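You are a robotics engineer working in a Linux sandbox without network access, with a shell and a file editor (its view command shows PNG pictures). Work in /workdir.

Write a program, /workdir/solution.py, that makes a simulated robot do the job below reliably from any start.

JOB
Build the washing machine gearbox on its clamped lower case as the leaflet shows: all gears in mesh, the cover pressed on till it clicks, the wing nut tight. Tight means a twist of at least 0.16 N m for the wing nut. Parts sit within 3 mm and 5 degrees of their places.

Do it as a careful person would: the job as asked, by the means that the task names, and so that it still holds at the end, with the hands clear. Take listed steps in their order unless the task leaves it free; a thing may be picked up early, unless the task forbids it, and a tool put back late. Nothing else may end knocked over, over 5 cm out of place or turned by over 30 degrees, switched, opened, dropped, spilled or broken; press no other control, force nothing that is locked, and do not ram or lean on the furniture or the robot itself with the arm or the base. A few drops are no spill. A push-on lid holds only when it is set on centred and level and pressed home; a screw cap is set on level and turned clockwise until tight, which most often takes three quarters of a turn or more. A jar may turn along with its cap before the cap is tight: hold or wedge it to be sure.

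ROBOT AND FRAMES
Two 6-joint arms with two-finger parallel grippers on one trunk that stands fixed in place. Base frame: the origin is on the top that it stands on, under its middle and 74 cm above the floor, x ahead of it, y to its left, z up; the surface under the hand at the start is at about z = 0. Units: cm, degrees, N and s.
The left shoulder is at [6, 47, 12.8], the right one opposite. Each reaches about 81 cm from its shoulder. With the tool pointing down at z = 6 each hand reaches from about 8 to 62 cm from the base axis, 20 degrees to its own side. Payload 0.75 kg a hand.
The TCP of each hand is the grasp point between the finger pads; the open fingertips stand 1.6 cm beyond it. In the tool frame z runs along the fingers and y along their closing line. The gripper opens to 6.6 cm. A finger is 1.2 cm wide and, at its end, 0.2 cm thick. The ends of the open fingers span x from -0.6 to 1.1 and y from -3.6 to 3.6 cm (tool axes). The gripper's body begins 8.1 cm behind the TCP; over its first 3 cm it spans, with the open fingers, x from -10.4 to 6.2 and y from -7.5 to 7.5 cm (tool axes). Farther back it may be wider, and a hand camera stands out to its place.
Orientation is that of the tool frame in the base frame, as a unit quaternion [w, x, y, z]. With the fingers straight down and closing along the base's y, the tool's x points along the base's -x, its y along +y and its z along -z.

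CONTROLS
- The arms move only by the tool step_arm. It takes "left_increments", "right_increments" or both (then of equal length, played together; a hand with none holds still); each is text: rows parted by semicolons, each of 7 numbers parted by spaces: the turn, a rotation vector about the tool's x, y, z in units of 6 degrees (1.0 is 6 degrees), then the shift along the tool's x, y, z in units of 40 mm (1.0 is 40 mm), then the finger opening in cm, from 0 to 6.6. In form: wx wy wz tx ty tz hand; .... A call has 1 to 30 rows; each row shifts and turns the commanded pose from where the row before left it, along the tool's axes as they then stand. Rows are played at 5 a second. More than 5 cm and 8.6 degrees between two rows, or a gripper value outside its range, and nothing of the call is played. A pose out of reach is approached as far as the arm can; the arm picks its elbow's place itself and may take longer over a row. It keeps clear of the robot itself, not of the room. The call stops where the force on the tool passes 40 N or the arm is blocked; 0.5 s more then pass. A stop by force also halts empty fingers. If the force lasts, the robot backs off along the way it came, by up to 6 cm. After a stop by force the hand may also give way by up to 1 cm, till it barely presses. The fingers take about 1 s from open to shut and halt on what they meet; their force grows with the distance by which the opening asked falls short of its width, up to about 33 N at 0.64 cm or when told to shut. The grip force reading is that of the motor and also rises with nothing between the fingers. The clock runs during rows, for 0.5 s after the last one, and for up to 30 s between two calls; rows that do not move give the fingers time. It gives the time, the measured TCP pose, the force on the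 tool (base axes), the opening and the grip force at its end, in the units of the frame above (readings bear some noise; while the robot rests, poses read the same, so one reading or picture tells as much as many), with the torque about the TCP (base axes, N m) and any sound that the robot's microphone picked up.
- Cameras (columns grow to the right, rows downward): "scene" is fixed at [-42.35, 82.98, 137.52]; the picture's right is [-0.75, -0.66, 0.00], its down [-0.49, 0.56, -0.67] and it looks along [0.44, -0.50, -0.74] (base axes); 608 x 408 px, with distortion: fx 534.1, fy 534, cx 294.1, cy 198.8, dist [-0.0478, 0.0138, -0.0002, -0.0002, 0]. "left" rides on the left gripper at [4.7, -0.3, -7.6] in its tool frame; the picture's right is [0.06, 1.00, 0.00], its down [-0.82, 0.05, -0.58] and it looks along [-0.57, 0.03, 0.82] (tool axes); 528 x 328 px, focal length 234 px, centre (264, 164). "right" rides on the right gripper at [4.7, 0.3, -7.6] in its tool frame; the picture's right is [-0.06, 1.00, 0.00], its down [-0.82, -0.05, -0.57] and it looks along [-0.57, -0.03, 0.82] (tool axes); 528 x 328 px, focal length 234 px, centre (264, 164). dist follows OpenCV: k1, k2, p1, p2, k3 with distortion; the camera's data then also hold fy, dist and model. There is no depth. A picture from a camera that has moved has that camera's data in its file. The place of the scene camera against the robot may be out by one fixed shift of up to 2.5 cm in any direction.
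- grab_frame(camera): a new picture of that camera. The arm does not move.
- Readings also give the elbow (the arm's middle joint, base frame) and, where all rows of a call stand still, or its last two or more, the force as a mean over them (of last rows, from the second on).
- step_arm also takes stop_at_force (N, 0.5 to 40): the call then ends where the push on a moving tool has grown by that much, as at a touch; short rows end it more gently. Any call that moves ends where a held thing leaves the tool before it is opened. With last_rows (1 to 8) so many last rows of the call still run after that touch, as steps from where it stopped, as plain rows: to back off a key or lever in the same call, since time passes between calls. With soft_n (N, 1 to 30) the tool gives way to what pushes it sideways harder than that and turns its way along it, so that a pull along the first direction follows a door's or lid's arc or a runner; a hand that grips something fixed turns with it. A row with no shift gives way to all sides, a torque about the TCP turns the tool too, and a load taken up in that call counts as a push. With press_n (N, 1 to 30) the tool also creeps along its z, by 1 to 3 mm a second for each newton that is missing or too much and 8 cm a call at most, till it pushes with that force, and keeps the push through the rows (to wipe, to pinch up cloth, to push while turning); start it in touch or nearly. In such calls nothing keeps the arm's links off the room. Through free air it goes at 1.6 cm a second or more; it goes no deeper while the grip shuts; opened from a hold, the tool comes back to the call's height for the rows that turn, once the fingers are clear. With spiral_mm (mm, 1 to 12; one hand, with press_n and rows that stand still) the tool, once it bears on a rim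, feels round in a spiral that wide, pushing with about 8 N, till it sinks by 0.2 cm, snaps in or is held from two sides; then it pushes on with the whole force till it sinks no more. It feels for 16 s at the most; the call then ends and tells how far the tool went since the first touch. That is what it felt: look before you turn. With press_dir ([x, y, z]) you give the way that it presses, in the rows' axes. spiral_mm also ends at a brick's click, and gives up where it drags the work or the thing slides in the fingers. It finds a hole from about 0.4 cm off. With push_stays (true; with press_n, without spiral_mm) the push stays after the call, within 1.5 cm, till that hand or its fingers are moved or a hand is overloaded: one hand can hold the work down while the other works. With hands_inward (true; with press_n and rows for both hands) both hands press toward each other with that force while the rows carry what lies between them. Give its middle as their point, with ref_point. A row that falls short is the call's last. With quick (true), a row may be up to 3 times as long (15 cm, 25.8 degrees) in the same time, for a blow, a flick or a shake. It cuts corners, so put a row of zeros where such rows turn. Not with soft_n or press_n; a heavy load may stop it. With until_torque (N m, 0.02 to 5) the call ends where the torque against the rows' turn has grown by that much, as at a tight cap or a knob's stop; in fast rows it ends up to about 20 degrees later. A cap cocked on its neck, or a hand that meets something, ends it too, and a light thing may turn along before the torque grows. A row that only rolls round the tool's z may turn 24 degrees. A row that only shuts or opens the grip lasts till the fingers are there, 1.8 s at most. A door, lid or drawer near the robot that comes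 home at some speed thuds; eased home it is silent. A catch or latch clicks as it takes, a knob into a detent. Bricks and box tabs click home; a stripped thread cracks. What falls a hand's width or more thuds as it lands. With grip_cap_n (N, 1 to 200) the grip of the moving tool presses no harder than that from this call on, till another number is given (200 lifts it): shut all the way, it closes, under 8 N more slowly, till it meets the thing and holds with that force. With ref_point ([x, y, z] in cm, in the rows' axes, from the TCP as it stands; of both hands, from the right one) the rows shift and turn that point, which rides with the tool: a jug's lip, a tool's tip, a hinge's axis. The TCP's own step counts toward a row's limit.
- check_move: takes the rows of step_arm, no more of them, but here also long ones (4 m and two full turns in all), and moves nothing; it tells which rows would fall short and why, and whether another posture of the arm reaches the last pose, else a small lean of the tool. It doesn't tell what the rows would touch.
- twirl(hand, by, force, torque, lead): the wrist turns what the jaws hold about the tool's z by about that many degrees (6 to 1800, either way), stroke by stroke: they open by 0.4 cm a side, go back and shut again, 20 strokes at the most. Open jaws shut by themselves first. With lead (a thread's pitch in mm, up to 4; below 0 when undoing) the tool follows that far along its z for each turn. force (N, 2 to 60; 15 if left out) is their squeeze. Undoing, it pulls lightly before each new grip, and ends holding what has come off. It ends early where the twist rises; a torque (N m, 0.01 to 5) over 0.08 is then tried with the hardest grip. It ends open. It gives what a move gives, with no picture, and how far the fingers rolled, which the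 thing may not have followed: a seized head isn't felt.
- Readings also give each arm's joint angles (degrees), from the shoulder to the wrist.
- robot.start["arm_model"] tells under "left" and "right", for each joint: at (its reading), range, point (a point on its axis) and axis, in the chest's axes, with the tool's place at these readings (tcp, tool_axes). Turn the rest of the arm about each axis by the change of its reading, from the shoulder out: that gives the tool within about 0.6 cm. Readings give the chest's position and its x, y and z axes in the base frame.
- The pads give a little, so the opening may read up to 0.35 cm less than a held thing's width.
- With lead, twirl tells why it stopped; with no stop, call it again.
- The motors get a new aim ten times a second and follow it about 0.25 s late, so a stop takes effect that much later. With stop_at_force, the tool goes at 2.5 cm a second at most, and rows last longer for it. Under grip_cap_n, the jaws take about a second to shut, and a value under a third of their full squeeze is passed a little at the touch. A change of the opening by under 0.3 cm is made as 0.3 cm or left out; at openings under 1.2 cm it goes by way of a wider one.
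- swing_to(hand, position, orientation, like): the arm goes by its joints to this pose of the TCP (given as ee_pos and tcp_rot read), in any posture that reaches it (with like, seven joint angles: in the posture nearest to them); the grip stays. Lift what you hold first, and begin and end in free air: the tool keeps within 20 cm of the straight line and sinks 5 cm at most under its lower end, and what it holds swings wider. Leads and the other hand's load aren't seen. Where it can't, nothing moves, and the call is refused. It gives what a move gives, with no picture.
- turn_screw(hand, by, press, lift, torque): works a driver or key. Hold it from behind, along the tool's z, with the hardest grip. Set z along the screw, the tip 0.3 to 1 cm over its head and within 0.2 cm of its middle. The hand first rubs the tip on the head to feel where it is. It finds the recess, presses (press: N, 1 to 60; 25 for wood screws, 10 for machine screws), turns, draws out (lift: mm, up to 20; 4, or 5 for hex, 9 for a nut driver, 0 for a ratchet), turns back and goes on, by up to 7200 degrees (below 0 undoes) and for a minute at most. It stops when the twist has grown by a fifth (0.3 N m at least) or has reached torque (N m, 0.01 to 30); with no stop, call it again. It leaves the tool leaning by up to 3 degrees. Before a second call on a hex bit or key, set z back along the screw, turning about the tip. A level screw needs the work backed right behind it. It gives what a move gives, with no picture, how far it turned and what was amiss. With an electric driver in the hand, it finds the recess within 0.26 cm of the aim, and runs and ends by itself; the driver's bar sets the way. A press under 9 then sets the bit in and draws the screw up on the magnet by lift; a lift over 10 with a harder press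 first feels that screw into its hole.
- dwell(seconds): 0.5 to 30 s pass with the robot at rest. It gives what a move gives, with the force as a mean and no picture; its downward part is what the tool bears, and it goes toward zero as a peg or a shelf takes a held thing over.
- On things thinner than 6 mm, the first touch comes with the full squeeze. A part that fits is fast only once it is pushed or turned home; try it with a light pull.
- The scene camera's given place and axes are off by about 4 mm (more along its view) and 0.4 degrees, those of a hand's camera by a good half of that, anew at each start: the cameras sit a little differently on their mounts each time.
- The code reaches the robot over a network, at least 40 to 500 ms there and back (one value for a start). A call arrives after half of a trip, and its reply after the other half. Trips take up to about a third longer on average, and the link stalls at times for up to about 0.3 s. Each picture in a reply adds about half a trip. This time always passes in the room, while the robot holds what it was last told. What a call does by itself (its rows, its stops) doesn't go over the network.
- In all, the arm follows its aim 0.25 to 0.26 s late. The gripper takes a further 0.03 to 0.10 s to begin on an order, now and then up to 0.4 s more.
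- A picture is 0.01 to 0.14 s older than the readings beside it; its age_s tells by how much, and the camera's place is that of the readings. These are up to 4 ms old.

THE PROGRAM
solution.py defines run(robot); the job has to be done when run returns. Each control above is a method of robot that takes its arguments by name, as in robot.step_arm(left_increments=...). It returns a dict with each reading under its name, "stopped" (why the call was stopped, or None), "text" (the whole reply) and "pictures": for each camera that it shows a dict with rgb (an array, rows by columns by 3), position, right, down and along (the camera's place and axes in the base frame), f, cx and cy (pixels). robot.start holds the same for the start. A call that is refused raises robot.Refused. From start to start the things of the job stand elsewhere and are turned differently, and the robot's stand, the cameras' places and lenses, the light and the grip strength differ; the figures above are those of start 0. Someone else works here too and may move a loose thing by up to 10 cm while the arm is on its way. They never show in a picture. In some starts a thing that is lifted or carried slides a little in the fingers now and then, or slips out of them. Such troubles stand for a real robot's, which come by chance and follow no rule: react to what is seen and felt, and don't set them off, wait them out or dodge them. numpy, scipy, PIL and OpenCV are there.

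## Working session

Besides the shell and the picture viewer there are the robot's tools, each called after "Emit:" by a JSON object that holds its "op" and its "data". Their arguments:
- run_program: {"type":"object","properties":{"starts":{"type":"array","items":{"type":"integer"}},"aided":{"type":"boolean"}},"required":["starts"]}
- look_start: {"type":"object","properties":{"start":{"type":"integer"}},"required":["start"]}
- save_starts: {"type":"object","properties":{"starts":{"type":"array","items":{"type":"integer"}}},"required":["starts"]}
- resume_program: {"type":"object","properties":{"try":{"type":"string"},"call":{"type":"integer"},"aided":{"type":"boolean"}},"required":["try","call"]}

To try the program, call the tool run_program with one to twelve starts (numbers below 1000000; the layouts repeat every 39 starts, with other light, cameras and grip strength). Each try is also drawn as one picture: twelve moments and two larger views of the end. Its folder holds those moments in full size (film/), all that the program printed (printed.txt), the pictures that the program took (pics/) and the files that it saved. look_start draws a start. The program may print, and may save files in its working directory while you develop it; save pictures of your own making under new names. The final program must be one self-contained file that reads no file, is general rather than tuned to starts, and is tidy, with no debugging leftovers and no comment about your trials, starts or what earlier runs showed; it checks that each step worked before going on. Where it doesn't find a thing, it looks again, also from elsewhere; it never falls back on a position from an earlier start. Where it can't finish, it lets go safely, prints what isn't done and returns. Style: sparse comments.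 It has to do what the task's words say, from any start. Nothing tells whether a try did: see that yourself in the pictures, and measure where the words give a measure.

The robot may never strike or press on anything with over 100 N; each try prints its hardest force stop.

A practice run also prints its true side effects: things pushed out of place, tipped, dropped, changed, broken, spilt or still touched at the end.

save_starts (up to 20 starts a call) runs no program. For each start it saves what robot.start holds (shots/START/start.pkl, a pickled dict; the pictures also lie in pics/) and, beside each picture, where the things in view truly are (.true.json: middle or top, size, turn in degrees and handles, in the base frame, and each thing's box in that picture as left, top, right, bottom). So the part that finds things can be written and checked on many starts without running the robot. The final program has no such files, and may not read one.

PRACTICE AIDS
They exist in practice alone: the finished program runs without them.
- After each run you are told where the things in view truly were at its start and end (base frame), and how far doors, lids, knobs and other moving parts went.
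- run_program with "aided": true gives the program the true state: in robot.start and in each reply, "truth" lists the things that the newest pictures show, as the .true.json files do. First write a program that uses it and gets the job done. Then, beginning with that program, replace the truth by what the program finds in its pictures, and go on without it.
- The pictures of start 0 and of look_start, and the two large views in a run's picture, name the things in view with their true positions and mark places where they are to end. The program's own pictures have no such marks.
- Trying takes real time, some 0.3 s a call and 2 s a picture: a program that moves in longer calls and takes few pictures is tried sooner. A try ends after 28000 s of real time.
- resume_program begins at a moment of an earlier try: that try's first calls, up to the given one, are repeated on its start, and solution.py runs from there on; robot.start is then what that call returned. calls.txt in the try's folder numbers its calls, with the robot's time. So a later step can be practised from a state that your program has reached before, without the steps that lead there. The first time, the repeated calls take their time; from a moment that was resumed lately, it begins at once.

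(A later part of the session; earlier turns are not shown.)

```bash
cd /workdir && sed -n 1,330p src/h_job.py
```

```text
# ---------------------------------------------------------------- the job

class Load:
    """A held part and its pose in the tool frame."""

    PLAY = np.array([1.5, 3.0, 3.0, 0.1, 0.06, 0.1])  # about and along the tool's axes, at the fingertips

    def __init__(self, kind, pose):
        self.kind, self.pose = kind, pose
        self.covariance = self.play()
        self.score = 0.0

    def play(self):
        J = np.array([gap(self.pose, nudge(frame(TIP), 1e-3 * e) @ frame(-TIP) @ self.pose)
                      for e in np.diag(self.PLAY)]) / 1e-3
        return J.T @ J

    def sight(self, view):
        """Follow the part in the fingers; False if it does not show there."""
        body, T = [(self.kind.shape, frame())], view.tool @ self.pose
        fit = view.fit(body, T, T, self.play())
        if fit.score < max(self.kind.least, 0.85 * self.score):
            starts = [view.tool @ frame(TIP, ry(a) @ rz(b)) @ frame(-TIP) @ self.pose
                      for a in range(-18, 19, 6) for b in range(-12, 13, 6)]
            others = [view.fit(body, S, S, 4 * self.play()) for S in view.search(body, starts, 20)[:4]]
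            fit = max([fit] + [f for f in others if f.score > 1.1 * fit.score], key=lambda f: f.score)
        if self.kind is RING:
            fit.pose = view.by_ears(RING, fit.pose, 25)
        note('fit', kind='held ' + self.kind.name, fit=fit.__dict__.copy(), rel=gap(T, fit.pose)) #dbg
        if fit.score < 0.7 * self.kind.least:
            return False
        surprise = gap(T, fit.pose)
        noise = inv(fit.information / 2 + 1e-3 * np.eye(6)) + np.diag([0.3, 0.3, 0.2, 0.02, 0.02, 0.03]) ** 2
        prior = self.covariance + 0.01 * self.play()
        if surprise @ np.linalg.solve(prior + noise, surprise) > 16:
            say('slid', surprise) #dbg
            prior = prior + 9 * self.play()
        gain = prior @ inv(prior + noise)
        self.pose, self.covariance, self.score = nudge(self.pose, gain @ surprise), prior - gain @ prior, fit.score
        view.screens.append((self.kind.shape, view.tool @ self.pose))
        return True


class Job:
    SURVEY = (60, 40, -15), (80, 28, -28), (32, 38, -15), (5, 28, -28)  # azimuth, radius, lean
    FURTHER = (50, 28, -28), (20, 28, -15), (-10, 28, -15), (-30, 28, -28), (70, 36, -15), (45, 42, 0)
    SHIFTS = [frame(r * heading(a)) for r, turns in ((0, [0]), (0.12, range(0, 720, 144)), (0.25, range(0, 1080, 135)))
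              for a in turns]
    TURNS = 0, 0.7, -0.7, 1.4, -1.4, 0.3, -0.3, 1, -1, 2.1, -2.1, 2.8, -2.8

    def __init__(self, robot):
        self.robot = robot
        self.arms = Arm(robot, 'right'), Arm(robot, 'left')
        self.bench = Bench(self.arms)
        self.todo = list(ORDER)
        self.built = []  # kinds with their poses in the case's frame
        self.case = self.main = self.drive = self.lost = self.before = None
        self.busy = self.arms[1]
        self.tight = False

    # ---- looking

    def look(self, arm):
        reply = self.robot.grab_frame(camera=arm.name)
        arm.listen(reply)
        picture = reply['pictures'][arm.name]
        arm.q = arm.inverse(camera_frame(picture) @ inv(arm.nominal_mount))
        view = View(picture, arm)
        note('view', arm=arm.name, q=arm.q, width=arm.width, error=arm.error, load=arm.load and arm.load.pose) #dbg
        if arm.bench is None:
            arm.bench = view.bench_colour()
        if arm.load and not arm.load.sight(view):
            raise Trouble('the %s does not show in the fingers' % arm.load.kind.name)
        return view

    def loose(self, kind):
        return [t for t in self.bench.things if t.kind is kind]

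    def weed(self):
        """Keep only the best-attested things, as many as there can be."""
        kept, wanted = [], self.todo + [CASE]
        for t in sorted(self.bench.things, key=lambda t: -t.evidence - 10 * (t.kind.radius > 3)):
            if t.kind in wanted and all(k.distance(t.pose[:3, 3]) > 0.6 * (k.kind.radius + t.kind.radius) for k in kept):
                wanted.remove(t.kind)
                kept.append(t)
        self.bench.things = kept
        return wanted

    def sweep(self, arm, azimuth, radius, lean):
        self.use(arm)
        arm.opening = 6.6
        self.rise(arm, arm.pose(azimuth * arm.inward, radius, 22, (-lean, 0, 0)))
        view = self.look(arm)
        self.bench.sight_fingers(view)
        self.scan(view)
        return view

    def scan(self, view):
        self.bench.scan(view, [kind for kind in KINDS if kind in self.todo or (kind is CASE and not self.case)])

    def survey(self):
        for arm, spot in itertools.product(self.arms, self.SURVEY):
            self.sweep(arm, *spot)
        for arm, spot in itertools.product(self.arms, self.FURTHER):
            if self.weed():
                say('survey misses', [k.name for k in self.weed()]) #dbg
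                self.sweep(arm, *spot)
        if CASE in self.weed():
            raise Trouble('the lower case is nowhere to be seen')
        self.case = self.loose(CASE)[0]
        self.main = min(self.arms, key=lambda arm: self.case.distance(arm.shoulder))

    def look_at(self, arm, place, distance, turn=0):
        """A view of this place past the open fingers, as steep as the arm can make it."""
        ray = unit(TIP - arm.mount()[:3, 3])
        facing = bearing(place - arm.shoulder) + turn
        poses = [hand_at(place, facing, lean) @ frame(ray * (10 - distance)) for lean in range(-25, 45, 5)]
        costs = [strain(arm, T, 0) + 0.3 * k + 9 * crowding(T, 6.6, self.obstacles()) for k, T in enumerate(poses)]
        self.use(arm)
        arm.opening = 6.6
        if min(costs) < np.inf:
            self.travel(arm, poses[np.argmin(costs)])
        return self.look(arm)

    def overview(self, turn=0):
        """A view of the whole gearbox, and the case's pose in it."""
        place = self.case.pose[:3, 3]
        view = self.look_at(self.main, place + 3 * heading(bearing(place - self.main.shoulder) + turn), 24, turn)
        return view, self.sight_case(view)

    def search(self):
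        """Look for the lost part round the place where it last was, then over the whole bench."""
        kind, near = self.lost[0], self.lost[1][:3, 3] * [1, 1, 0]
        if kind is self.todo[0] and self.case.distance(near) < 10:
            for turn in (0, 50):
                view, case = self.overview(turn)
                if any(self.accept(view, case, upright(place, self.phase(kind))) for place in self.places(kind)):
                    return
        arm = min(self.arms, key=lambda arm: norm((near - arm.shoulder)[:2]) - 15 * (arm is self.busy))
        missing = self.weed().count(kind)
        for offset, turn in ((0, 0), 0), ((8, 0), 40), ((0, 8), -40), ((-8, 0), 40), ((0, -8), -40):
            self.scan(self.look_at(arm, near + [*offset, 0], 26, turn))
            if self.weed().count(kind) < max(missing, 1):
                return
            say('not found', [(t['centre'], t['tilt']) for t in TRUTH['now'] or [] if kind.name in t['name']]) #dbg
        raise SystemError('lost') #dbg

    def gearbox(self):
        body = [(CASE.shape, frame())]
        for kind, at in self.built:
            body += [(kind.round, at), (blank(1.7, 1.5), at)] if kind in (PLANET, SUN) else [(kind.shape, at)]
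        return body

    def sight_case(self, view):
        """The case's pose as it shows in this view."""
        body, T = self.gearbox(), self.case.pose
        doubt = self.bench.doubt(view, T, self.case)
        reach = int(np.clip(3 * np.sqrt(doubt[3, 3] + doubt[4, 4]) * view.f / norm(T[:3, 3] - view.eye), 4, 30))
        fits = [view.fit(body, S, T, doubt) for S in [T] + view.search(body, [T], reach)]
        fit = max(fits, key=lambda f: f.score)
        note('fit', kind='gearbox', fit=fit.__dict__.copy(), rel=gap(T, fit.pose)) #dbg
        if fit.score < 0.45 or fit.length < 150:
            return self.case.pose
        self.bench.update(view, self.case, fit)
        weight = np.linalg.solve(fit.information / 2 + inv(Bench.UNMODELLED), fit.information / 2)
        return nudge(self.case.pose, weight @ gap(self.case.pose, fit.pose))

    def sight_on_case(self, view, case, kind, at, turn=3):
        """The pose, in the case's frame, of a part that sits at about this place, or None."""
        screens = view.screens
        view.screens = screens + [(k.shape, case @ T) for k, T in self.built if T is not at]
        fit = view.match(kind, case @ at, np.diag([1.5, 1.5, turn, 0.05, 0.05, 0.25]) ** 2)
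        view.screens = screens
        off = gap(upright(at[:3, 3], yaw_of(inv(case) @ fit.pose)), inv(case) @ fit.pose)
        note('fit', kind='seated ' + kind.name, fit=fit.__dict__.copy(), rel=gap(case @ at, fit.pose)) #dbg
        say('seated', kind.name, '%.2f' % fit.score, gap(case @ at, fit.pose), truth_gap(kind, case @ at)) #dbg
        if fit.score > kind.least and norm(off[:2]) < 4 and norm(off[3:5]) < 0.3 and abs(off[5]) < 0.35:
            return inv(case) @ fit.pose
        return None

    def accept(self, view, case, at):
        """Count the next part as built if it shows at this seat."""
        kind = self.todo[0]
        keyed = kind in (CARRIER, RING, COVER)
        seen = self.sight_on_case(view, case, kind, at, 3 if keyed else 90)
        if seen is None or (keyed and abs(wrap(yaw_of(seen) - yaw_of(at), kind.period)) > 7):
            return False
        self.built.append((self.todo.pop(0), at if keyed else upright(at[:3, 3], yaw_of(seen))))
        return True

    # ---- moving about

    def obstacles(self, but=None):
        things = [(*t.pose[:2, 3], t.kind.radius, t.kind.height) for t in self.bench.things if t not in (but, self.case)]
        x, y = self.case.pose[:2, 3]
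        dowels = [(*apply(self.case.pose, [6.3 * k, 0, 0])[:2], 0.9, 5.4) for k in (1, -1)]
        corners = [(*apply(self.case.pose, p)[:2], 2.5, 1.0) for p in box(6.4, 4.4, 0, 0)[::2]]
        parts = [(*(self.case.pose @ at)[:2, 3], min(kind.radius, 5.5), kind.seat + kind.height) for kind, at in self.built]
        return things + [(x, y, 5.5, 2.8)] + dowels + corners + parts

    def travel(self, arm, goal):
        hang = radius = 0.0
        if arm.load:
            offset = (arm.tool() @ arm.load.pose)[:3, 3] - apply(arm.tool(), TIP)
            hang, radius = max(0.0, -offset[2]), arm.load.kind.radius + norm(offset[:2])
        arm.anchor(afresh=True)
        arm.follow(way_to(arm, goal, self.obstacles(), hang, radius))

    def rise(self, arm, goal):
        here = arm.tool()
        arm.move(eased(arm, raised(here, max(0, 16 - here[2, 3]))), goal, step=3.0)

    def park(self, arm):
        self.rise(arm, arm.pose(10 * arm.inward, 36, 24))

    def use(self, arm):
        """Only one arm at a time is over the work."""
        if self.busy is not arm:
            self.park(self.busy)
            self.busy = arm

    # ---- picking

    def places(self, kind):
        """The free places for a part of this kind in the case's frame, the farthest first."""
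        if kind is not PLANET:
            return [kind.seat * UP]
        pins = [3.01 * heading(self.drive + a) + kind.seat * UP for a in range(0, 360, 90)]
        free = [p for p in pins if all(norm(at[:2, 3] - p[:2]) > 1 for _, at in self.built)]
        return sorted(free, key=lambda p: -norm(apply(self.case.pose, p) - self.main.shoulder))

    def phase(self, kind):
        """How a part must be turned for all teeth to mesh."""
        return {CARRIER: self.drive, PLANET: 15 - 2 * self.drive, SUN: 4 * self.drive}.get(kind, 0)

    def seats(self, kind):
        turns = range(0, 360, 15 if kind in (PULLEY, NUT) else kind.period)
        return [upright(self.places(kind)[0], self.phase(kind) + a) for a in turns]

    def seat_for(self, kind, G):
        return inv(self.case.pose) @ placing(self.main, kind, G, [self.case.pose @ at for at in self.seats(kind)])[1]

    def direct_grip(self, kind, T, obstacles):
        """The best grip with which the main arm can take a part from T straight to its seat."""
        seats = [self.case.pose @ at for at in self.seats(kind)]
        grips = pickups(self.main, kind, T, obstacles, *([(0,)] if kind is NUT else []))
        best = np.inf, None
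        for cost, G in grips:
            if cost < best[0]:
                best = min(best, (cost + placing(self.main, kind, G, seats)[0], G), key=lambda pair: pair[0])
        return best

    def staging(self, thing):
        """An arm, a grip and a free spot that bring a part within easy reach of the main arm."""
        kind, obstacles = thing.kind, self.obstacles(thing)
        x, y, r, _ = np.array(obstacles + POSTS).T
        plans = []
        for arm in self.arms:
            grips = pickups(arm, kind, thing.pose, obstacles, range(-32, 49, 8))[:6]
            for spot in itertools.product(np.arange(8, 40, 1.5), np.arange(-30, 30, 1.5)) if grips else ():
                room = (np.hypot(x - spot[0], y - spot[1]) - r).min() - kind.radius
                reach = norm(spot - self.main.shoulder[:2])
                if room > 1.2 and 30 < reach < 57 and spot[0] < self.case.pose[0, 3] + 4:
                    ease = max(0, 4 - room) ** 2 + (max(0, reach - 50) / 3) ** 2 + thing.distance(np.array(spot)) / 30
                    swing = bearing(spot - arm.shoulder[:2]) - bearing(thing.pose[:3, 3] - arm.shoulder)
                    for cost, G in grips:
                        twist = arm.attitude(thing.pose @ G)[2]
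                        plans.append((ease + cost / 2, arm, G, upright([*spot, 0], yaw_of(thing.pose) + swing - twist)))
        best = np.inf, None
        for cost, arm, G, T in sorted(plans, key=lambda plan: plan[0]):
            if cost < best[0]:
                cost += strain(arm, T @ G, kind.height + 3) + 6 * crowding(T @ G, kind.width + 2, obstacles) ** 2
                best = min(best, (cost, (arm, G, T)), key=lambda pair: pair[0])
        return best

    def follow_up(self, arm, thing):
        if not self.bench.locate(self.look(arm), thing):
            self.bench.things.remove(thing)
            self.lost = thing.kind, thing.pose
            raise Trouble('the %s is not where it was' % thing.kind.name)

    def pick(self, arm, thing, G):
        kind = thing.kind
        self.use(arm)
        above = kind.height - apply(G, TIP)[2]
        facing = yaw_of(thing.pose)

        def goal(lift):
            turn = wrap(facing - yaw_of(thing.pose)) if kind in (PLANET, SUN, PULLEY) else \
                kind.period * np.round(wrap(facing - yaw_of(thing.pose)) / kind.period)
            return raised(thing.pose @ turned(turn) @ G, lift)

        arm.opening = 6.6
        self.travel(arm, eased(arm, goal(above + 4)))
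        self.follow_up(arm, thing)
        arm.opening = min(6.6, kind.width + 2)
        arm.move(goal(above + 0.8))
        self.follow_up(arm, thing)
        arm.settle(goal(above + 0.8), within=0.15)
        arm.move(goal(0.15), step=0.6)
        self.follow_up(arm, thing)
        arm.settle(goal(0))
        say('grasp', kind.name, arm.name, 'miss', arm.miss(goal(0)), 'q', arm.q.round(), truth_gap(kind, thing.pose)) #dbg
        pose = inv(arm.tool()) @ thing.pose
        aside = apply(inv(arm.tool()) @ goal(0), TIP)[1]
        arm.jaws(0.0, 2)
        say('width %.2f' % arm.width) #dbg
        if abs(arm.width - kind.width + 0.15) > 0.45:
            raise Trouble('the fingers did not close on the %s as they should' % kind.name)
        self.bench.things.remove(thing)
        arm.load = Load(kind, frame([0, -aside, 0]) @ pose)
        arm.move(raised(arm.tool(), 1.5), step=0.6)
        self.look(arm)
        say('held %.2f' % arm.load.score, gap(frame([0, -aside, 0]) @ pose, arm.load.pose), truth_gap(kind, arm.tool() @ arm.load.pose)) #dbg

    def release(self, arm, spread=1.2):
        """Let go of the load and rise clear of it."""
        kind, T = arm.load.kind, arm.tool() @ arm.load.pose
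        arm.rest()
        arm.jaws(arm.width + spread)
        arm.load, self.lost = None, (kind, T)
        arm.move(raised(arm.tool(), T[2, 3] + kind.height + 1.2 - apply(arm.tool(), TIP)[2]), step=0.8)
        return T

    def put_down(self, arm, T):
        kind = arm.load.kind
        self.travel(arm, raised(T, 1.5) @ inv(arm.load.pose))
        self.look(arm)
```

```bash
cd /workdir && sed -n 330,615p src/h_job.py; cat dev/dbg.py dev/off.py dev/show.py dev/calls.py dev/ed.py build.py
```

```text
        self.look(arm)
        arm.move(raised(T, -0.3) @ inv(arm.load.pose), step=0.3, relax=False)
        thing, self.lost = self.bench.add(kind, self.release(arm), 0.5), None
        self.follow_up(arm, thing)

    def rehearse(self, kind, G):
        """A wide part will hide the gearbox, so sight it first from where the hand will then be."""
        self.use(self.main)
        self.main.opening = 6.6
        self.travel(self.main, raised(self.case.pose @ self.seat_for(kind, G), kind.entries[0] + 0.4) @ G)
        for _ in range(2):
            self.sight_case(self.look(self.main))

    def fetch(self, kind):
        """Get a part of this kind into the main hand."""
        for _ in range(3):
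            if not self.loose(kind):
                self.survey()
            if not self.loose(kind):
                raise Trouble('no %s is to be seen' % kind.name)
            plans = [(*self.direct_grip(kind, t.pose, self.obstacles(t)), t) for t in self.loose(kind)]
            cost, G, thing = min(plans, key=lambda plan: plan[0])
            say('plan', kind.name, thing.pose[:2, 3], 'cost %.1f' % cost) #dbg
            detour, plan = self.staging(thing) if cost > 4.5 else (np.inf, None)
            if G is not None and cost < detour + 3:
                if kind in (COVER, PULLEY):
                    self.rehearse(kind, G)
                return self.pick(self.main, thing, G)
            if plan is None:
                break
            arm, G, T = plan
            say('stage', arm.name, T[:2, 3], 'cost %.1f' % detour) #dbg
            self.pick(arm, thing, G)
            self.put_down(arm, T)
        raise Trouble('the %s is out of reach' % kind.name)

    # ---- fitting

    def height(self, seat, point=(0, 0, 0)):
        return apply(inv(seat) @ self.main.tool() @ self.main.load.pose, point)[2]

    def line_up(self, at, lift):
        """Hold the part true over its seat; gives the seat as last seen."""
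        arm = self.main
        for _ in range(3):
            seat = self.sight_case(self.look(arm)) @ at
            goal, foot = raised(seat, lift) @ inv(arm.load.pose), arm.load.pose[:3, 3]
            miss = norm(arm.miss(goal, foot))
            say('line up', arm.miss(goal, foot), truth_gap(arm.load.kind, arm.tool() @ arm.load.pose, seat @ inv(at))) #dbg
            arm.settle(goal, foot)
            if miss < 0.3:
                break
        return seat

    def lower(self, seat, lift, twist, point=(0, 0, 0), over=raised):
        """Bring this point of the part down to a height over the seat, twisting to and fro."""
        arm, start = self.main, self.height(seat, point)
        heights = np.r_[np.linspace(start, lift, int(max(start - lift, 0) / 0.15) + 4)[1:], [lift] * 4]
        turns = twist * np.sin(np.pi / 2 * np.arange(len(heights))[::-1])
        arm.follow([over(seat @ turned(a), z) @ inv(arm.load.pose) for z, a in zip(heights, turns)], relax=False)
        say('lower %.2f -> %.2f' % (lift, self.height(seat, point)), gap(seat, arm.tool() @ arm.load.pose)[:5], arm.reply[arm.name + '_contact_force']) #dbg

    def enter(self, seat, entry, trials, twist, point=(0, 0, 0), over=raised):
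        """Peck round the seat till this point of the part sinks past a height; gives the seat that was felt."""
        arm = self.main
        for trial in trials:
            tried = seat @ trial
            arm.settle(over(tried, entry + 0.3) @ inv(arm.load.pose), apply(arm.load.pose, point))
            self.lower(tried, entry - 0.6, twist, point, over)
            if arm.load.kind is RING:  # held by its wall, it tips in the fingers where it catches
                self.look(arm)
                say('  seen %.2f' % self.height(tried, point)) #dbg
            if self.height(tried, point) < entry - 0.3:
                return tried
            arm.move(over(tried, entry + 0.3) @ inv(arm.load.pose), step=0.3)
            self.look(arm)
        raise Trouble('the %s does not go in' % arm.load.kind.name)

    def dowel_ring(self, seat):
        """Tip the ring onto the nearer dowel, then swing its other ear onto the second."""
        near = min((6.3 * heading(a) for a in (0, 180)), key=lambda p: norm(apply(self.main.load.pose, p) - TIP))

        def slanted(T, low, high):
            return raised(T, low) @ about(near, ry(np.degrees((high - low) / (2 * near[0]))))

        seat = self.enter(seat, 2.55, self.SHIFTS, 0, near, lambda T, z: slanted(T, z, z + 0.9))
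        swings = [about(near, rz(a)) for a in self.TURNS]
        self.enter(seat, 2.55, swings, 0, -near, lambda T, z: slanted(T, 1.9, z))

    def insert(self):
        arm, kind = self.main, self.main.load.kind
        at = self.seat_for(kind, inv(arm.load.pose))
        twist = 8 / kind.radius
        self.travel(arm, raised(self.case.pose @ at, kind.entries[0] + 1.0) @ inv(arm.load.pose))
        seat = self.line_up(at, kind.entries[0] + 0.4)
        if kind is RING:
            for _ in range(2): #dbg
                arm.move(raised(seat, 3.4) @ inv(arm.load.pose), step=0.8) #dbg
                self.dowel_ring(self.line_up(at, 3.0)) #dbg
            arm.move(raised(seat, 3.4) @ inv(arm.load.pose), step=0.8)
            seat = self.line_up(at, 3.0)
            self.dowel_ring(seat)
        felt = seat
        for entry in kind.entries[kind in (RING, SUN):]:
            felt = self.enter(felt, entry, self.SHIFTS, twist)
        if kind is COVER:
            for _ in range(2): #dbg
                self.look(arm) #dbg
                self.enter(felt, 0.95, [turned(a) for a in self.TURNS], 0.5) #dbg
                arm.move(raised(felt, 2.2) @ inv(arm.load.pose), step=0.8) #dbg
            self.look(arm)
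            felt = self.enter(felt, 0.95, [turned(a) for a in self.TURNS], 0.5)
        if kind is NUT:
            z = self.height(felt) - 0.1
            arm.follow([felt @ upright(z * UP, -a) @ inv(arm.load.pose) for a in range(6, 140, 6)], relax=False)
        else:
            self.push_home(felt, twist)
        self.release(arm, 0.8)
        view = self.look(arm)
        if not self.accept(view, self.sight_case(view), at):
            raise Trouble('the %s does not show in its seat' % kind.name)
        self.lost = None

    def push_home(self, seat, twist):
        arm = self.main
        for trial in self.SHIFTS[:6]:
            self.lower(seat @ trial, -0.3, twist)
            if self.height(seat) < 0.3:
                return
            arm.move(raised(arm.tool(), 0.2), step=0.3)
        raise Trouble('the %s does not go home' % arm.load.kind.name)

    def clicked(self):
        sounds = [sound for sound in self.main.heard if sound in ('snap', 'click', 'pop')]
        return COVER not in self.todo and bool(sounds) and sounds[-1] != 'pop'

    def press_cover(self):
        """Press with the fingertips on both sides of the hub, harder and harder, till it clicks."""
        arm = self.main
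        self.use(arm)
        at = next(T for kind, T in self.built if kind is COVER)
        G = min((G for _, G in pickups(arm, COVER, self.case.pose @ at, [])[:8]),
                key=lambda G: norm(gap(arm.tool(), self.case.pose @ at @ G)[:3]) + 3 * (180 - tilt_of(G)))
        arm.opening = 4.0
        if norm(arm.miss(self.case.pose @ at @ G)[:2]) > 1:
            self.travel(arm, raised(self.case.pose @ at @ G, 2.5))
        goal = self.sight_case(self.look(arm)) @ at @ G
        arm.settle(goal)
        arm.follow([raised(goal, -z) for z in (0.2, 0.4, 0.5)], (0, 0, 2), relax=False)
        arm.jaws(0.0, 2)
        for push in (10, 17, 23, 28, 32, 36):
            arm.follow([raised(goal, -0.3)] * 4, push, relax=False)
            say('push', push, arm.miss(goal), arm.reply[arm.name + '_contact_force']) #dbg
            if self.clicked() or norm(arm.reply[arm.name + '_contact_force']) > 34:
                break
        arm.follow([raised(goal, -0.3)] * 3, (push / 2, 6, 3), relax=False)
        arm.jaws(4.0)
        arm.move(raised(goal, 2.5), step=0.8)
        if not self.clicked():
            raise Trouble('the cover has not clicked')

    def twist(self):
        return abs(self.main.reply[self.main.name + '_wrist_torque'][2])

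    def stroke(self, nut, G):
        """Drive the nut round by its wings as far as the wrist goes; True if it has come tight."""
        arm = self.main
        try:
            for turns in np.array_split(np.arange(4, 110 - arm.q[5], 6), 3):
                arm.follow([nut @ turned(-a) @ G for a in turns], relax=False, until_torque=0.14)
                if self.twist() > 0.15:
                    break
            else:
                return False
        except Trouble:
            if 'torque' not in str(arm.reply['stopped']):
                raise
        a = yaw_of(inv(nut) @ arm.tool() @ inv(G))
        while self.twist() < 0.4 and arm.q[5] < 155:
            a -= 3
            arm.follow([nut @ turned(a + d) @ G for d in (1.5, 0)], relax=False)
            say(' step', self.twist(), 'q6 %.1f' % arm.q[5], arm.miss(nut @ G)) #dbg
        return self.twist() >= 0.4

    def sight_nut(self, G):
        """Wind the wrist back with the fingers wide round the nut, and see how the nut stands."""
        arm, at = self.main, self.built[-1][1]
        arm.jaws(6.2)
        arm.anchor(afresh=True)
        around = upright((self.case.pose @ at)[:3, 3], yaw_of(arm.tool() @ inv(G))) @ G
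        if norm(arm.miss(around)) > 0.7:
            self.travel(arm, raised(around, 3))
            arm.settle(raised(around, 3), within=0.2)
            arm.move(around, step=0.8)
        arm.roll(-110 - arm.q[5])
        view = self.look(arm)
        case = self.sight_case(view)
        seen = self.sight_on_case(view, case, NUT, at, 90)
        if seen is None:
            raise Trouble('the wing nut does not show on the shaft')
        self.built[-1] = NUT, upright(seen[2, 3] * UP, yaw_of(seen))
        return case @ self.built[-1][1]

    def tighten(self):
        """The fingers stay just clear of the nut's body, so that they cannot tug at the shaft."""
        arm, G = self.main, hand_at(0.35 * UP, 0, 0)
        self.use(arm)
        for _ in range(24):
            nut = self.sight_nut(G)
            nut = min((nut, nut @ turned(180)), key=lambda T: abs(wrap(arm.joints(T @ G)[5] + 55)))
            arm.settle(nut @ G, within=0.12)
            arm.jaws(2.4)
            if self.stroke(nut, G):
                arm.jaws(4.0)
                self.sight_nut(G)
                self.tight = self.built[-1][1][2, 3] < PULLEY.seat + PULLEY.height + 0.2
                break
        if not self.tight:
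            raise Trouble('the wing nut does not come down tight')

    def inspect_drive(self):
        arm = self.main
        self.use(arm)
        facing, turns = bearing(self.case.pose[:3, 3] - arm.shoulder), []
        for turn, back, z in ((35, 5, 10), (-35, 5, 10), (0, 2, 7)):
            place = self.case.pose[:3, 3] - back * heading(facing + turn) + z * UP
            self.travel(arm, eased(arm, hand_at(place, facing + turn, 0)))
            view = self.look(arm)
            seen = self.sight_on_case(view, self.sight_case(view), DRIVE, frame(CARRIER.seat * UP), 15)
            if seen is not None:
                turns.append(wrap(yaw_of(seen), 90))
        if not turns:
            raise Trouble('the square drive does not show in the case')
        self.drive = turns[-1] if abs(np.median(turns)) > 3 else 0.0

    # ---- the whole

    def recover(self):
        """Get the hand free after a trouble."""
        arm = self.busy
        if arm.load and arm.width < 0.4:
            self.lost, arm.load = (arm.load.kind, arm.tool() @ arm.load.pose), None
            say('dropped', self.lost[0].name, 'from', self.lost[1][:3, 3], 'case', self.case.pose[:2, 3]) #dbg
        if arm.load:
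            raise SystemError('still held') #dbg
        arm.rest()
        arm.jaws(arm.width + 1.0 * (arm.width > 0.4))
        arm.move(eased(arm, raised(arm.tool(), max(0, 12 - arm.tool()[2, 3]))))

    def step(self):
        if self.case is None:
            self.survey()
        elif self.drive is None:
            self.inspect_drive()
        elif self.lost:
            self.search()
            self.lost = None
        elif self.todo[:1] == [PULLEY] and not self.clicked():
            self.press_cover()
        elif self.todo:
            checkpoint(self) #dbg
            self.before = self.overview()[0]
            self.scan(self.before)
            self.fetch(self.todo[0])
            self.insert()
        else:
            checkpoint(self, 'tighten') #dbg
            self.tighten()

    def build(self):
        troubles, shaken = 0, False
        while not self.tight and troubles < 16:
            try:
                if shaken:
                    self.recover()
                shaken = False
                self.step()
            except Trouble as trouble:
                say('TROUBLE', trouble) #dbg
                troubles, shaken = troubles + 1, True
        self.park(self.busy)
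        print('done' if self.tight and self.clicked() else 'NOT done', 'troubles', troubles)


def run(robot):
    Job(robot).build()


import pickle, traceback, time, base64, zlib, io
LOG = []
np.set_printoptions(precision=2, suppress=True, linewidth=200)
TRUTH = {}
OUT = open('say.txt', 'w')
def note(tag, **k):
    if 'reply' in k: k['reply'] = {a: b for a, b in k['reply'].items() if a not in ('pictures', 'truth')}
    LOG.append(dict(tag=tag, **k))
def say(*a):
    print('[%d %.0fs]' % (SPY.n, SPY.t), *a, file=OUT, flush=True)
def truth_gap(kind, T, case=None):
    """truth less estimate (relative to the case if given): x y z, yaw, true tilt"""
    c = [t for t in TRUTH.get('now') or [] if kind.name in t['name']]
    if not c: return ''
    mid = apply(T, [0, 0, kind.height / 2])
    t = min(c, key=lambda t: norm(mid - t['centre']))
    d, y = t['centre'] - mid, t['yaw'] - yaw_of(T)
    if case is not None and 'case' in TRUTH:
        d[:2] -= np.array(TRUTH['case']['centre'][:2]) - case[:2, 3]; y -= wrap(TRUTH['case']['yaw'] - yaw_of(case), 180)
    return '{T %s yaw %.0f tilt %s/%.1f foot %s}' % (d, wrap(y, kind.period), t['tilt'], tilt_of(T), t['foot_top_z'][0])
def extra_text(r):
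    return [l for l in r['text'].split('\n') if not l.startswith(('t:', 'left_', 'right_', 'chest', 'left joints', 'right joints'))]
class Spy:
    def __init__(s, robot): s.robot = robot; s.start = robot.start; s.Refused = robot.Refused; s.n = 0; s.t = 0
    def __getattr__(s, name):
        f = getattr(s.robot, name)
        def g(**k):
            try: r = f(**k)
            except s.Refused as e:
                s.n += 1; say('REFUSED', name, e); raise
            s.n += 1; s.t = r.get('t', s.t)
            if name == 'grab_frame':
                note('pic', n=s.n, cam=k['camera'], pic=r['pictures'][k['camera']], truth=r.get('truth'))
                TRUTH['now'] = r.get('truth')
                for t in r.get('truth') or []:
                    if 'lower case' in t['name']: TRUTH['case'] = t
            elif extra_text(r) or r['stopped']: say('TEXT', r['stopped'], extra_text(r))
            return r
        return g
class _P(pickle.Pickler):
    def persistent_id(s, o):
        if isinstance(o, Kind): return 'K' + [k for k, v in globals().items() if v is o][0]
        if isinstance(o, Spy): return 'KSPY'
        if isinstance(o, type) and globals().get(o.__name__) is o and o.__module__ == Job.__module__: return 'K' + o.__name__
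class _U(pickle.Unpickler):
    def persistent_load(s, k): return globals()[k[1:]]
def checkpoint(job, tag=''):
    b = io.BytesIO(); keep, job.before = job.before, None; _P(b, 2).dump((job, SPY.n, TRUTH)); job.before = keep
    open('ck_%d.pkl' % SPY.n, 'wb').write(b.getvalue())
    say('==== checkpoint', tag or job.todo[0].name)
def _restore(self, robot):
    job, SPY.n, t = _U(io.BytesIO(zlib.decompress(base64.b64decode(RESUME)))).load(); TRUTH.update(t)
    self.__dict__.update(job.__dict__)
if 'RESUME' in globals(): Job.__init__ = _restore
_run = run
def run(robot):
    global SPY
    SPY = Spy(robot)
    note('start', start={k: v for k, v in robot.start.items()})
    t0 = time.time()
    try: _run(SPY)
    except Exception as e: say(traceback.format_exc()); print('EXC', repr(e))
    finally:
        print('wall %.0f cpu %.0f pics %d' % (time.time() - t0, time.process_time(), sum(e['tag'] == 'pic' for e in LOG)))
        pickle.dump(LOG, open('log.pkl', 'wb'))
"""offline helpers"""
import sys,glob,pickle,time
sys.path.insert(0,'/workdir/dev')
from plot import plot,grid
for f in sorted(glob.glob('/workdir/src/*.py')): exec(compile(open(f).read(),f,'exec'))
np.set_printoptions(precision=2,suppress=True,linewidth=200)
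LOG=[]
def note(tag,**k): LOG.append(dict(tag=tag,**k))
def load(r): return pickle.load(open(glob.glob(f'/workdir/runs/{r}/log.pkl')[0],'rb'))
class Fake:
    def __init__(s,L): s.start=L[0]['start']
def draw(rgb,fit,size=300,label='',whole=False):
    if 'drawn' not in fit: return np.zeros((8,8,3),np.uint8)
    uv,w=fit['drawn']; lo=np.clip(uv.min(0)-10,0,[500,300]).astype(int); hi=np.clip(uv.max(0)+11,lo+10,[528,328]).astype(int)
    if whole: lo,hi=np.array([0,0]),np.array([528,328])
    sc=size/max(hi-lo)
    im=(255*(rgb[lo[1]:hi[1],lo[0]:hi[0],::-1]/255.)**.7).astype(np.uint8); im=cv2.resize(im,None,fx=sc,fy=sc,interpolation=cv2.INTER_CUBIC)
    for p,ww in zip(uv,w): cv2.circle(im,tuple(np.round((p-lo+.5)*sc-.5).astype(int).tolist()),int(sc>2.5),(255,0,0) if ww>.5 else (0,0,255),-1)
    im=im[::-1,::-1].copy(); cv2.putText(im,label,(2,13),0,.45,(255,255,255),1); return im
"""show.py RUN FROM TO [filter] [whole]: fits between two call numbers"""
import sys; sys.path.insert(0,'/workdir/dev')
from off import *
ims=[]; whole='whole' in sys.argv; a=[x for x in sys.argv[1:] if x!='whole']
while a:
    run,lo,hi,flt=a[:4]; a=a[4:]
    for e in load(run):
        if e['tag']=='pic':
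            pic=e
            if flt=='pic' and int(lo)<=e['n']<=int(hi):
                im=(255*(e['pic']['rgb'][::-1,::-1,::-1]/255.)**.75).astype(np.uint8).copy(); cv2.putText(im,'%s #%d'%(run,e['n']),(2,13),0,.45,(255,255,255),1); ims.append(im); whole=True
        if e['tag']=='fit' and int(lo)<=pic['n']<=int(hi) and (flt=='.' or flt in e['kind']):
            ims.append(draw(pic['pic']['rgb'],e['fit'],528 if whole else 260,'#%d %s %.2f %s %s'%(pic['n'],e['kind'][:12],e['fit']['score'],'%.1f'%e['colour'] if 'colour' in e else '','' if e.get('stands',1) else '!'),whole))
print(len(ims)); grid(ims[:24],min(len(ims),(3 if len(ims)>4 else 2) if whole else 6))
import sys; sys.path.insert(0,'/workdir/dev')
from off import *
run,lo,hi=sys.argv[1],int(sys.argv[2]),int(sys.argv[3])
L=load(run); A={n:Arm(Fake(L),n) for n in('right','left')}; n=0
for e in L:
    if e['tag']=='pic': n=e['n']
    if e['tag']=='view': A[e['arm']].error=e['error']
    if e['tag']=='call':
        n+=1
        if lo<=n<=hi:
            r=e['reply']; a=A[e['arm']]; k=e['arm']
            print(n,k[0],e['control'][:5],len(e['options'].get(k+'_increments','').split(';')),'tip',apply(a.tool(e['q']),TIP),'q',e['q'].round(),'q-aim',(e['q']-a.inverse(e['aim']))[[1,2,4]] if e['aim'] is not None else '','F',r[k+'_contact_force'],r[k+'_wrist_torque'][2],'w',r[k+'_width'])
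class F:
    def __init__(s,p): s.p='/workdir/'+p; s.s=open(s.p).read()
    def rep(s,a,b):
        assert s.s.count(a)==1,(s.s.count(a),a); s.s=s.s.replace(a,b); open(s.p,'w').write(s.s); return s
    def cut(s,a,z,b):
        i=s.s.index(a); j=s.s.index(z,i+1) if z else len(s.s); s.s=s.s[:i]+b+s.s[j:]; open(s.p,'w').write(s.s); return s
"""build.py [final | dev [checkpoint.pkl] [extra.py]]"""
import sys, glob, base64, zlib
s = ''.join(open(f).read() for f in sorted(glob.glob('/workdir/src/*.py')))
if 'final' in sys.argv:
    s = ''.join(l for l in s.splitlines(True) if not l.rstrip().endswith('#dbg'))
else:
    for a in sys.argv[1:]:
        if a.endswith('.pkl'): s += '\nRESUME = %r\n' % base64.b64encode(zlib.compress(open(a, 'rb').read()))
        if a.endswith('.py'): s += open(a).read()
    s += open('/workdir/dev/dbg.py').read()
compile(s, 'solution.py', 'exec')
open('/workdir/solution.py', 'w').write(s)
print(len(s.splitlines()), 'lines')
```

```bash
cd /workdir && ls runs | tail -8 && grep -h -n "checkpoint" runs/015*3*/say.txt | head -12; grep -h "dropped" runs/*/say.txt | head -20; du -sh runs; df -h . | tail -1
```

```text
014_start7
014_start8
014_start9
015_start0
015_start3
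015_start5
015_start9
016_start9
4:[27 100s] ==== checkpoint planet carrier
15:[52 150s] ==== checkpoint planet gear
25:[75 198s] ==== checkpoint planet gear
35:[104 258s] ==== checkpoint planet gear
46:[128 311s] ==== checkpoint planet gear
56:[150 359s] ==== checkpoint sun gear shaft
66:[177 418s] ==== checkpoint ring gear
100:[259 582s] ==== checkpoint cover
121:[314 690s] ==== checkpoint belt pulley
131:[343 748s] ==== checkpoint wing nut
140:[365 796s] ==== checkpoint tighten
161:[469 1068s] ==== checkpoint tighten
[239 561s] dropped sun gear shaft from [37.78 -5.24  6.36] case [38.42 -5.48]
[135 293s] dropped planet gear from [25.31 -5.96  4.1 ] case [28.26 -6.03]
[186 460s] dropped planet gear from [33.18 -2.98  6.57] case [38.64 -5.76]
[269 642s] dropped ring gear from [46.91 31.8   4.63] case [38.62 -5.73]
[71 172s] dropped planet gear from [ 42.2  -25.95   3.69] case [ 39.01 -26.05]
2.0G	runs
/dev/vda        252G  3.5G   78G   5% /
```

```bash
cd /workdir && python3 dev/show.py 015_start3 105 108 pic 015_start3 315 318 pic
```

```text
4
```

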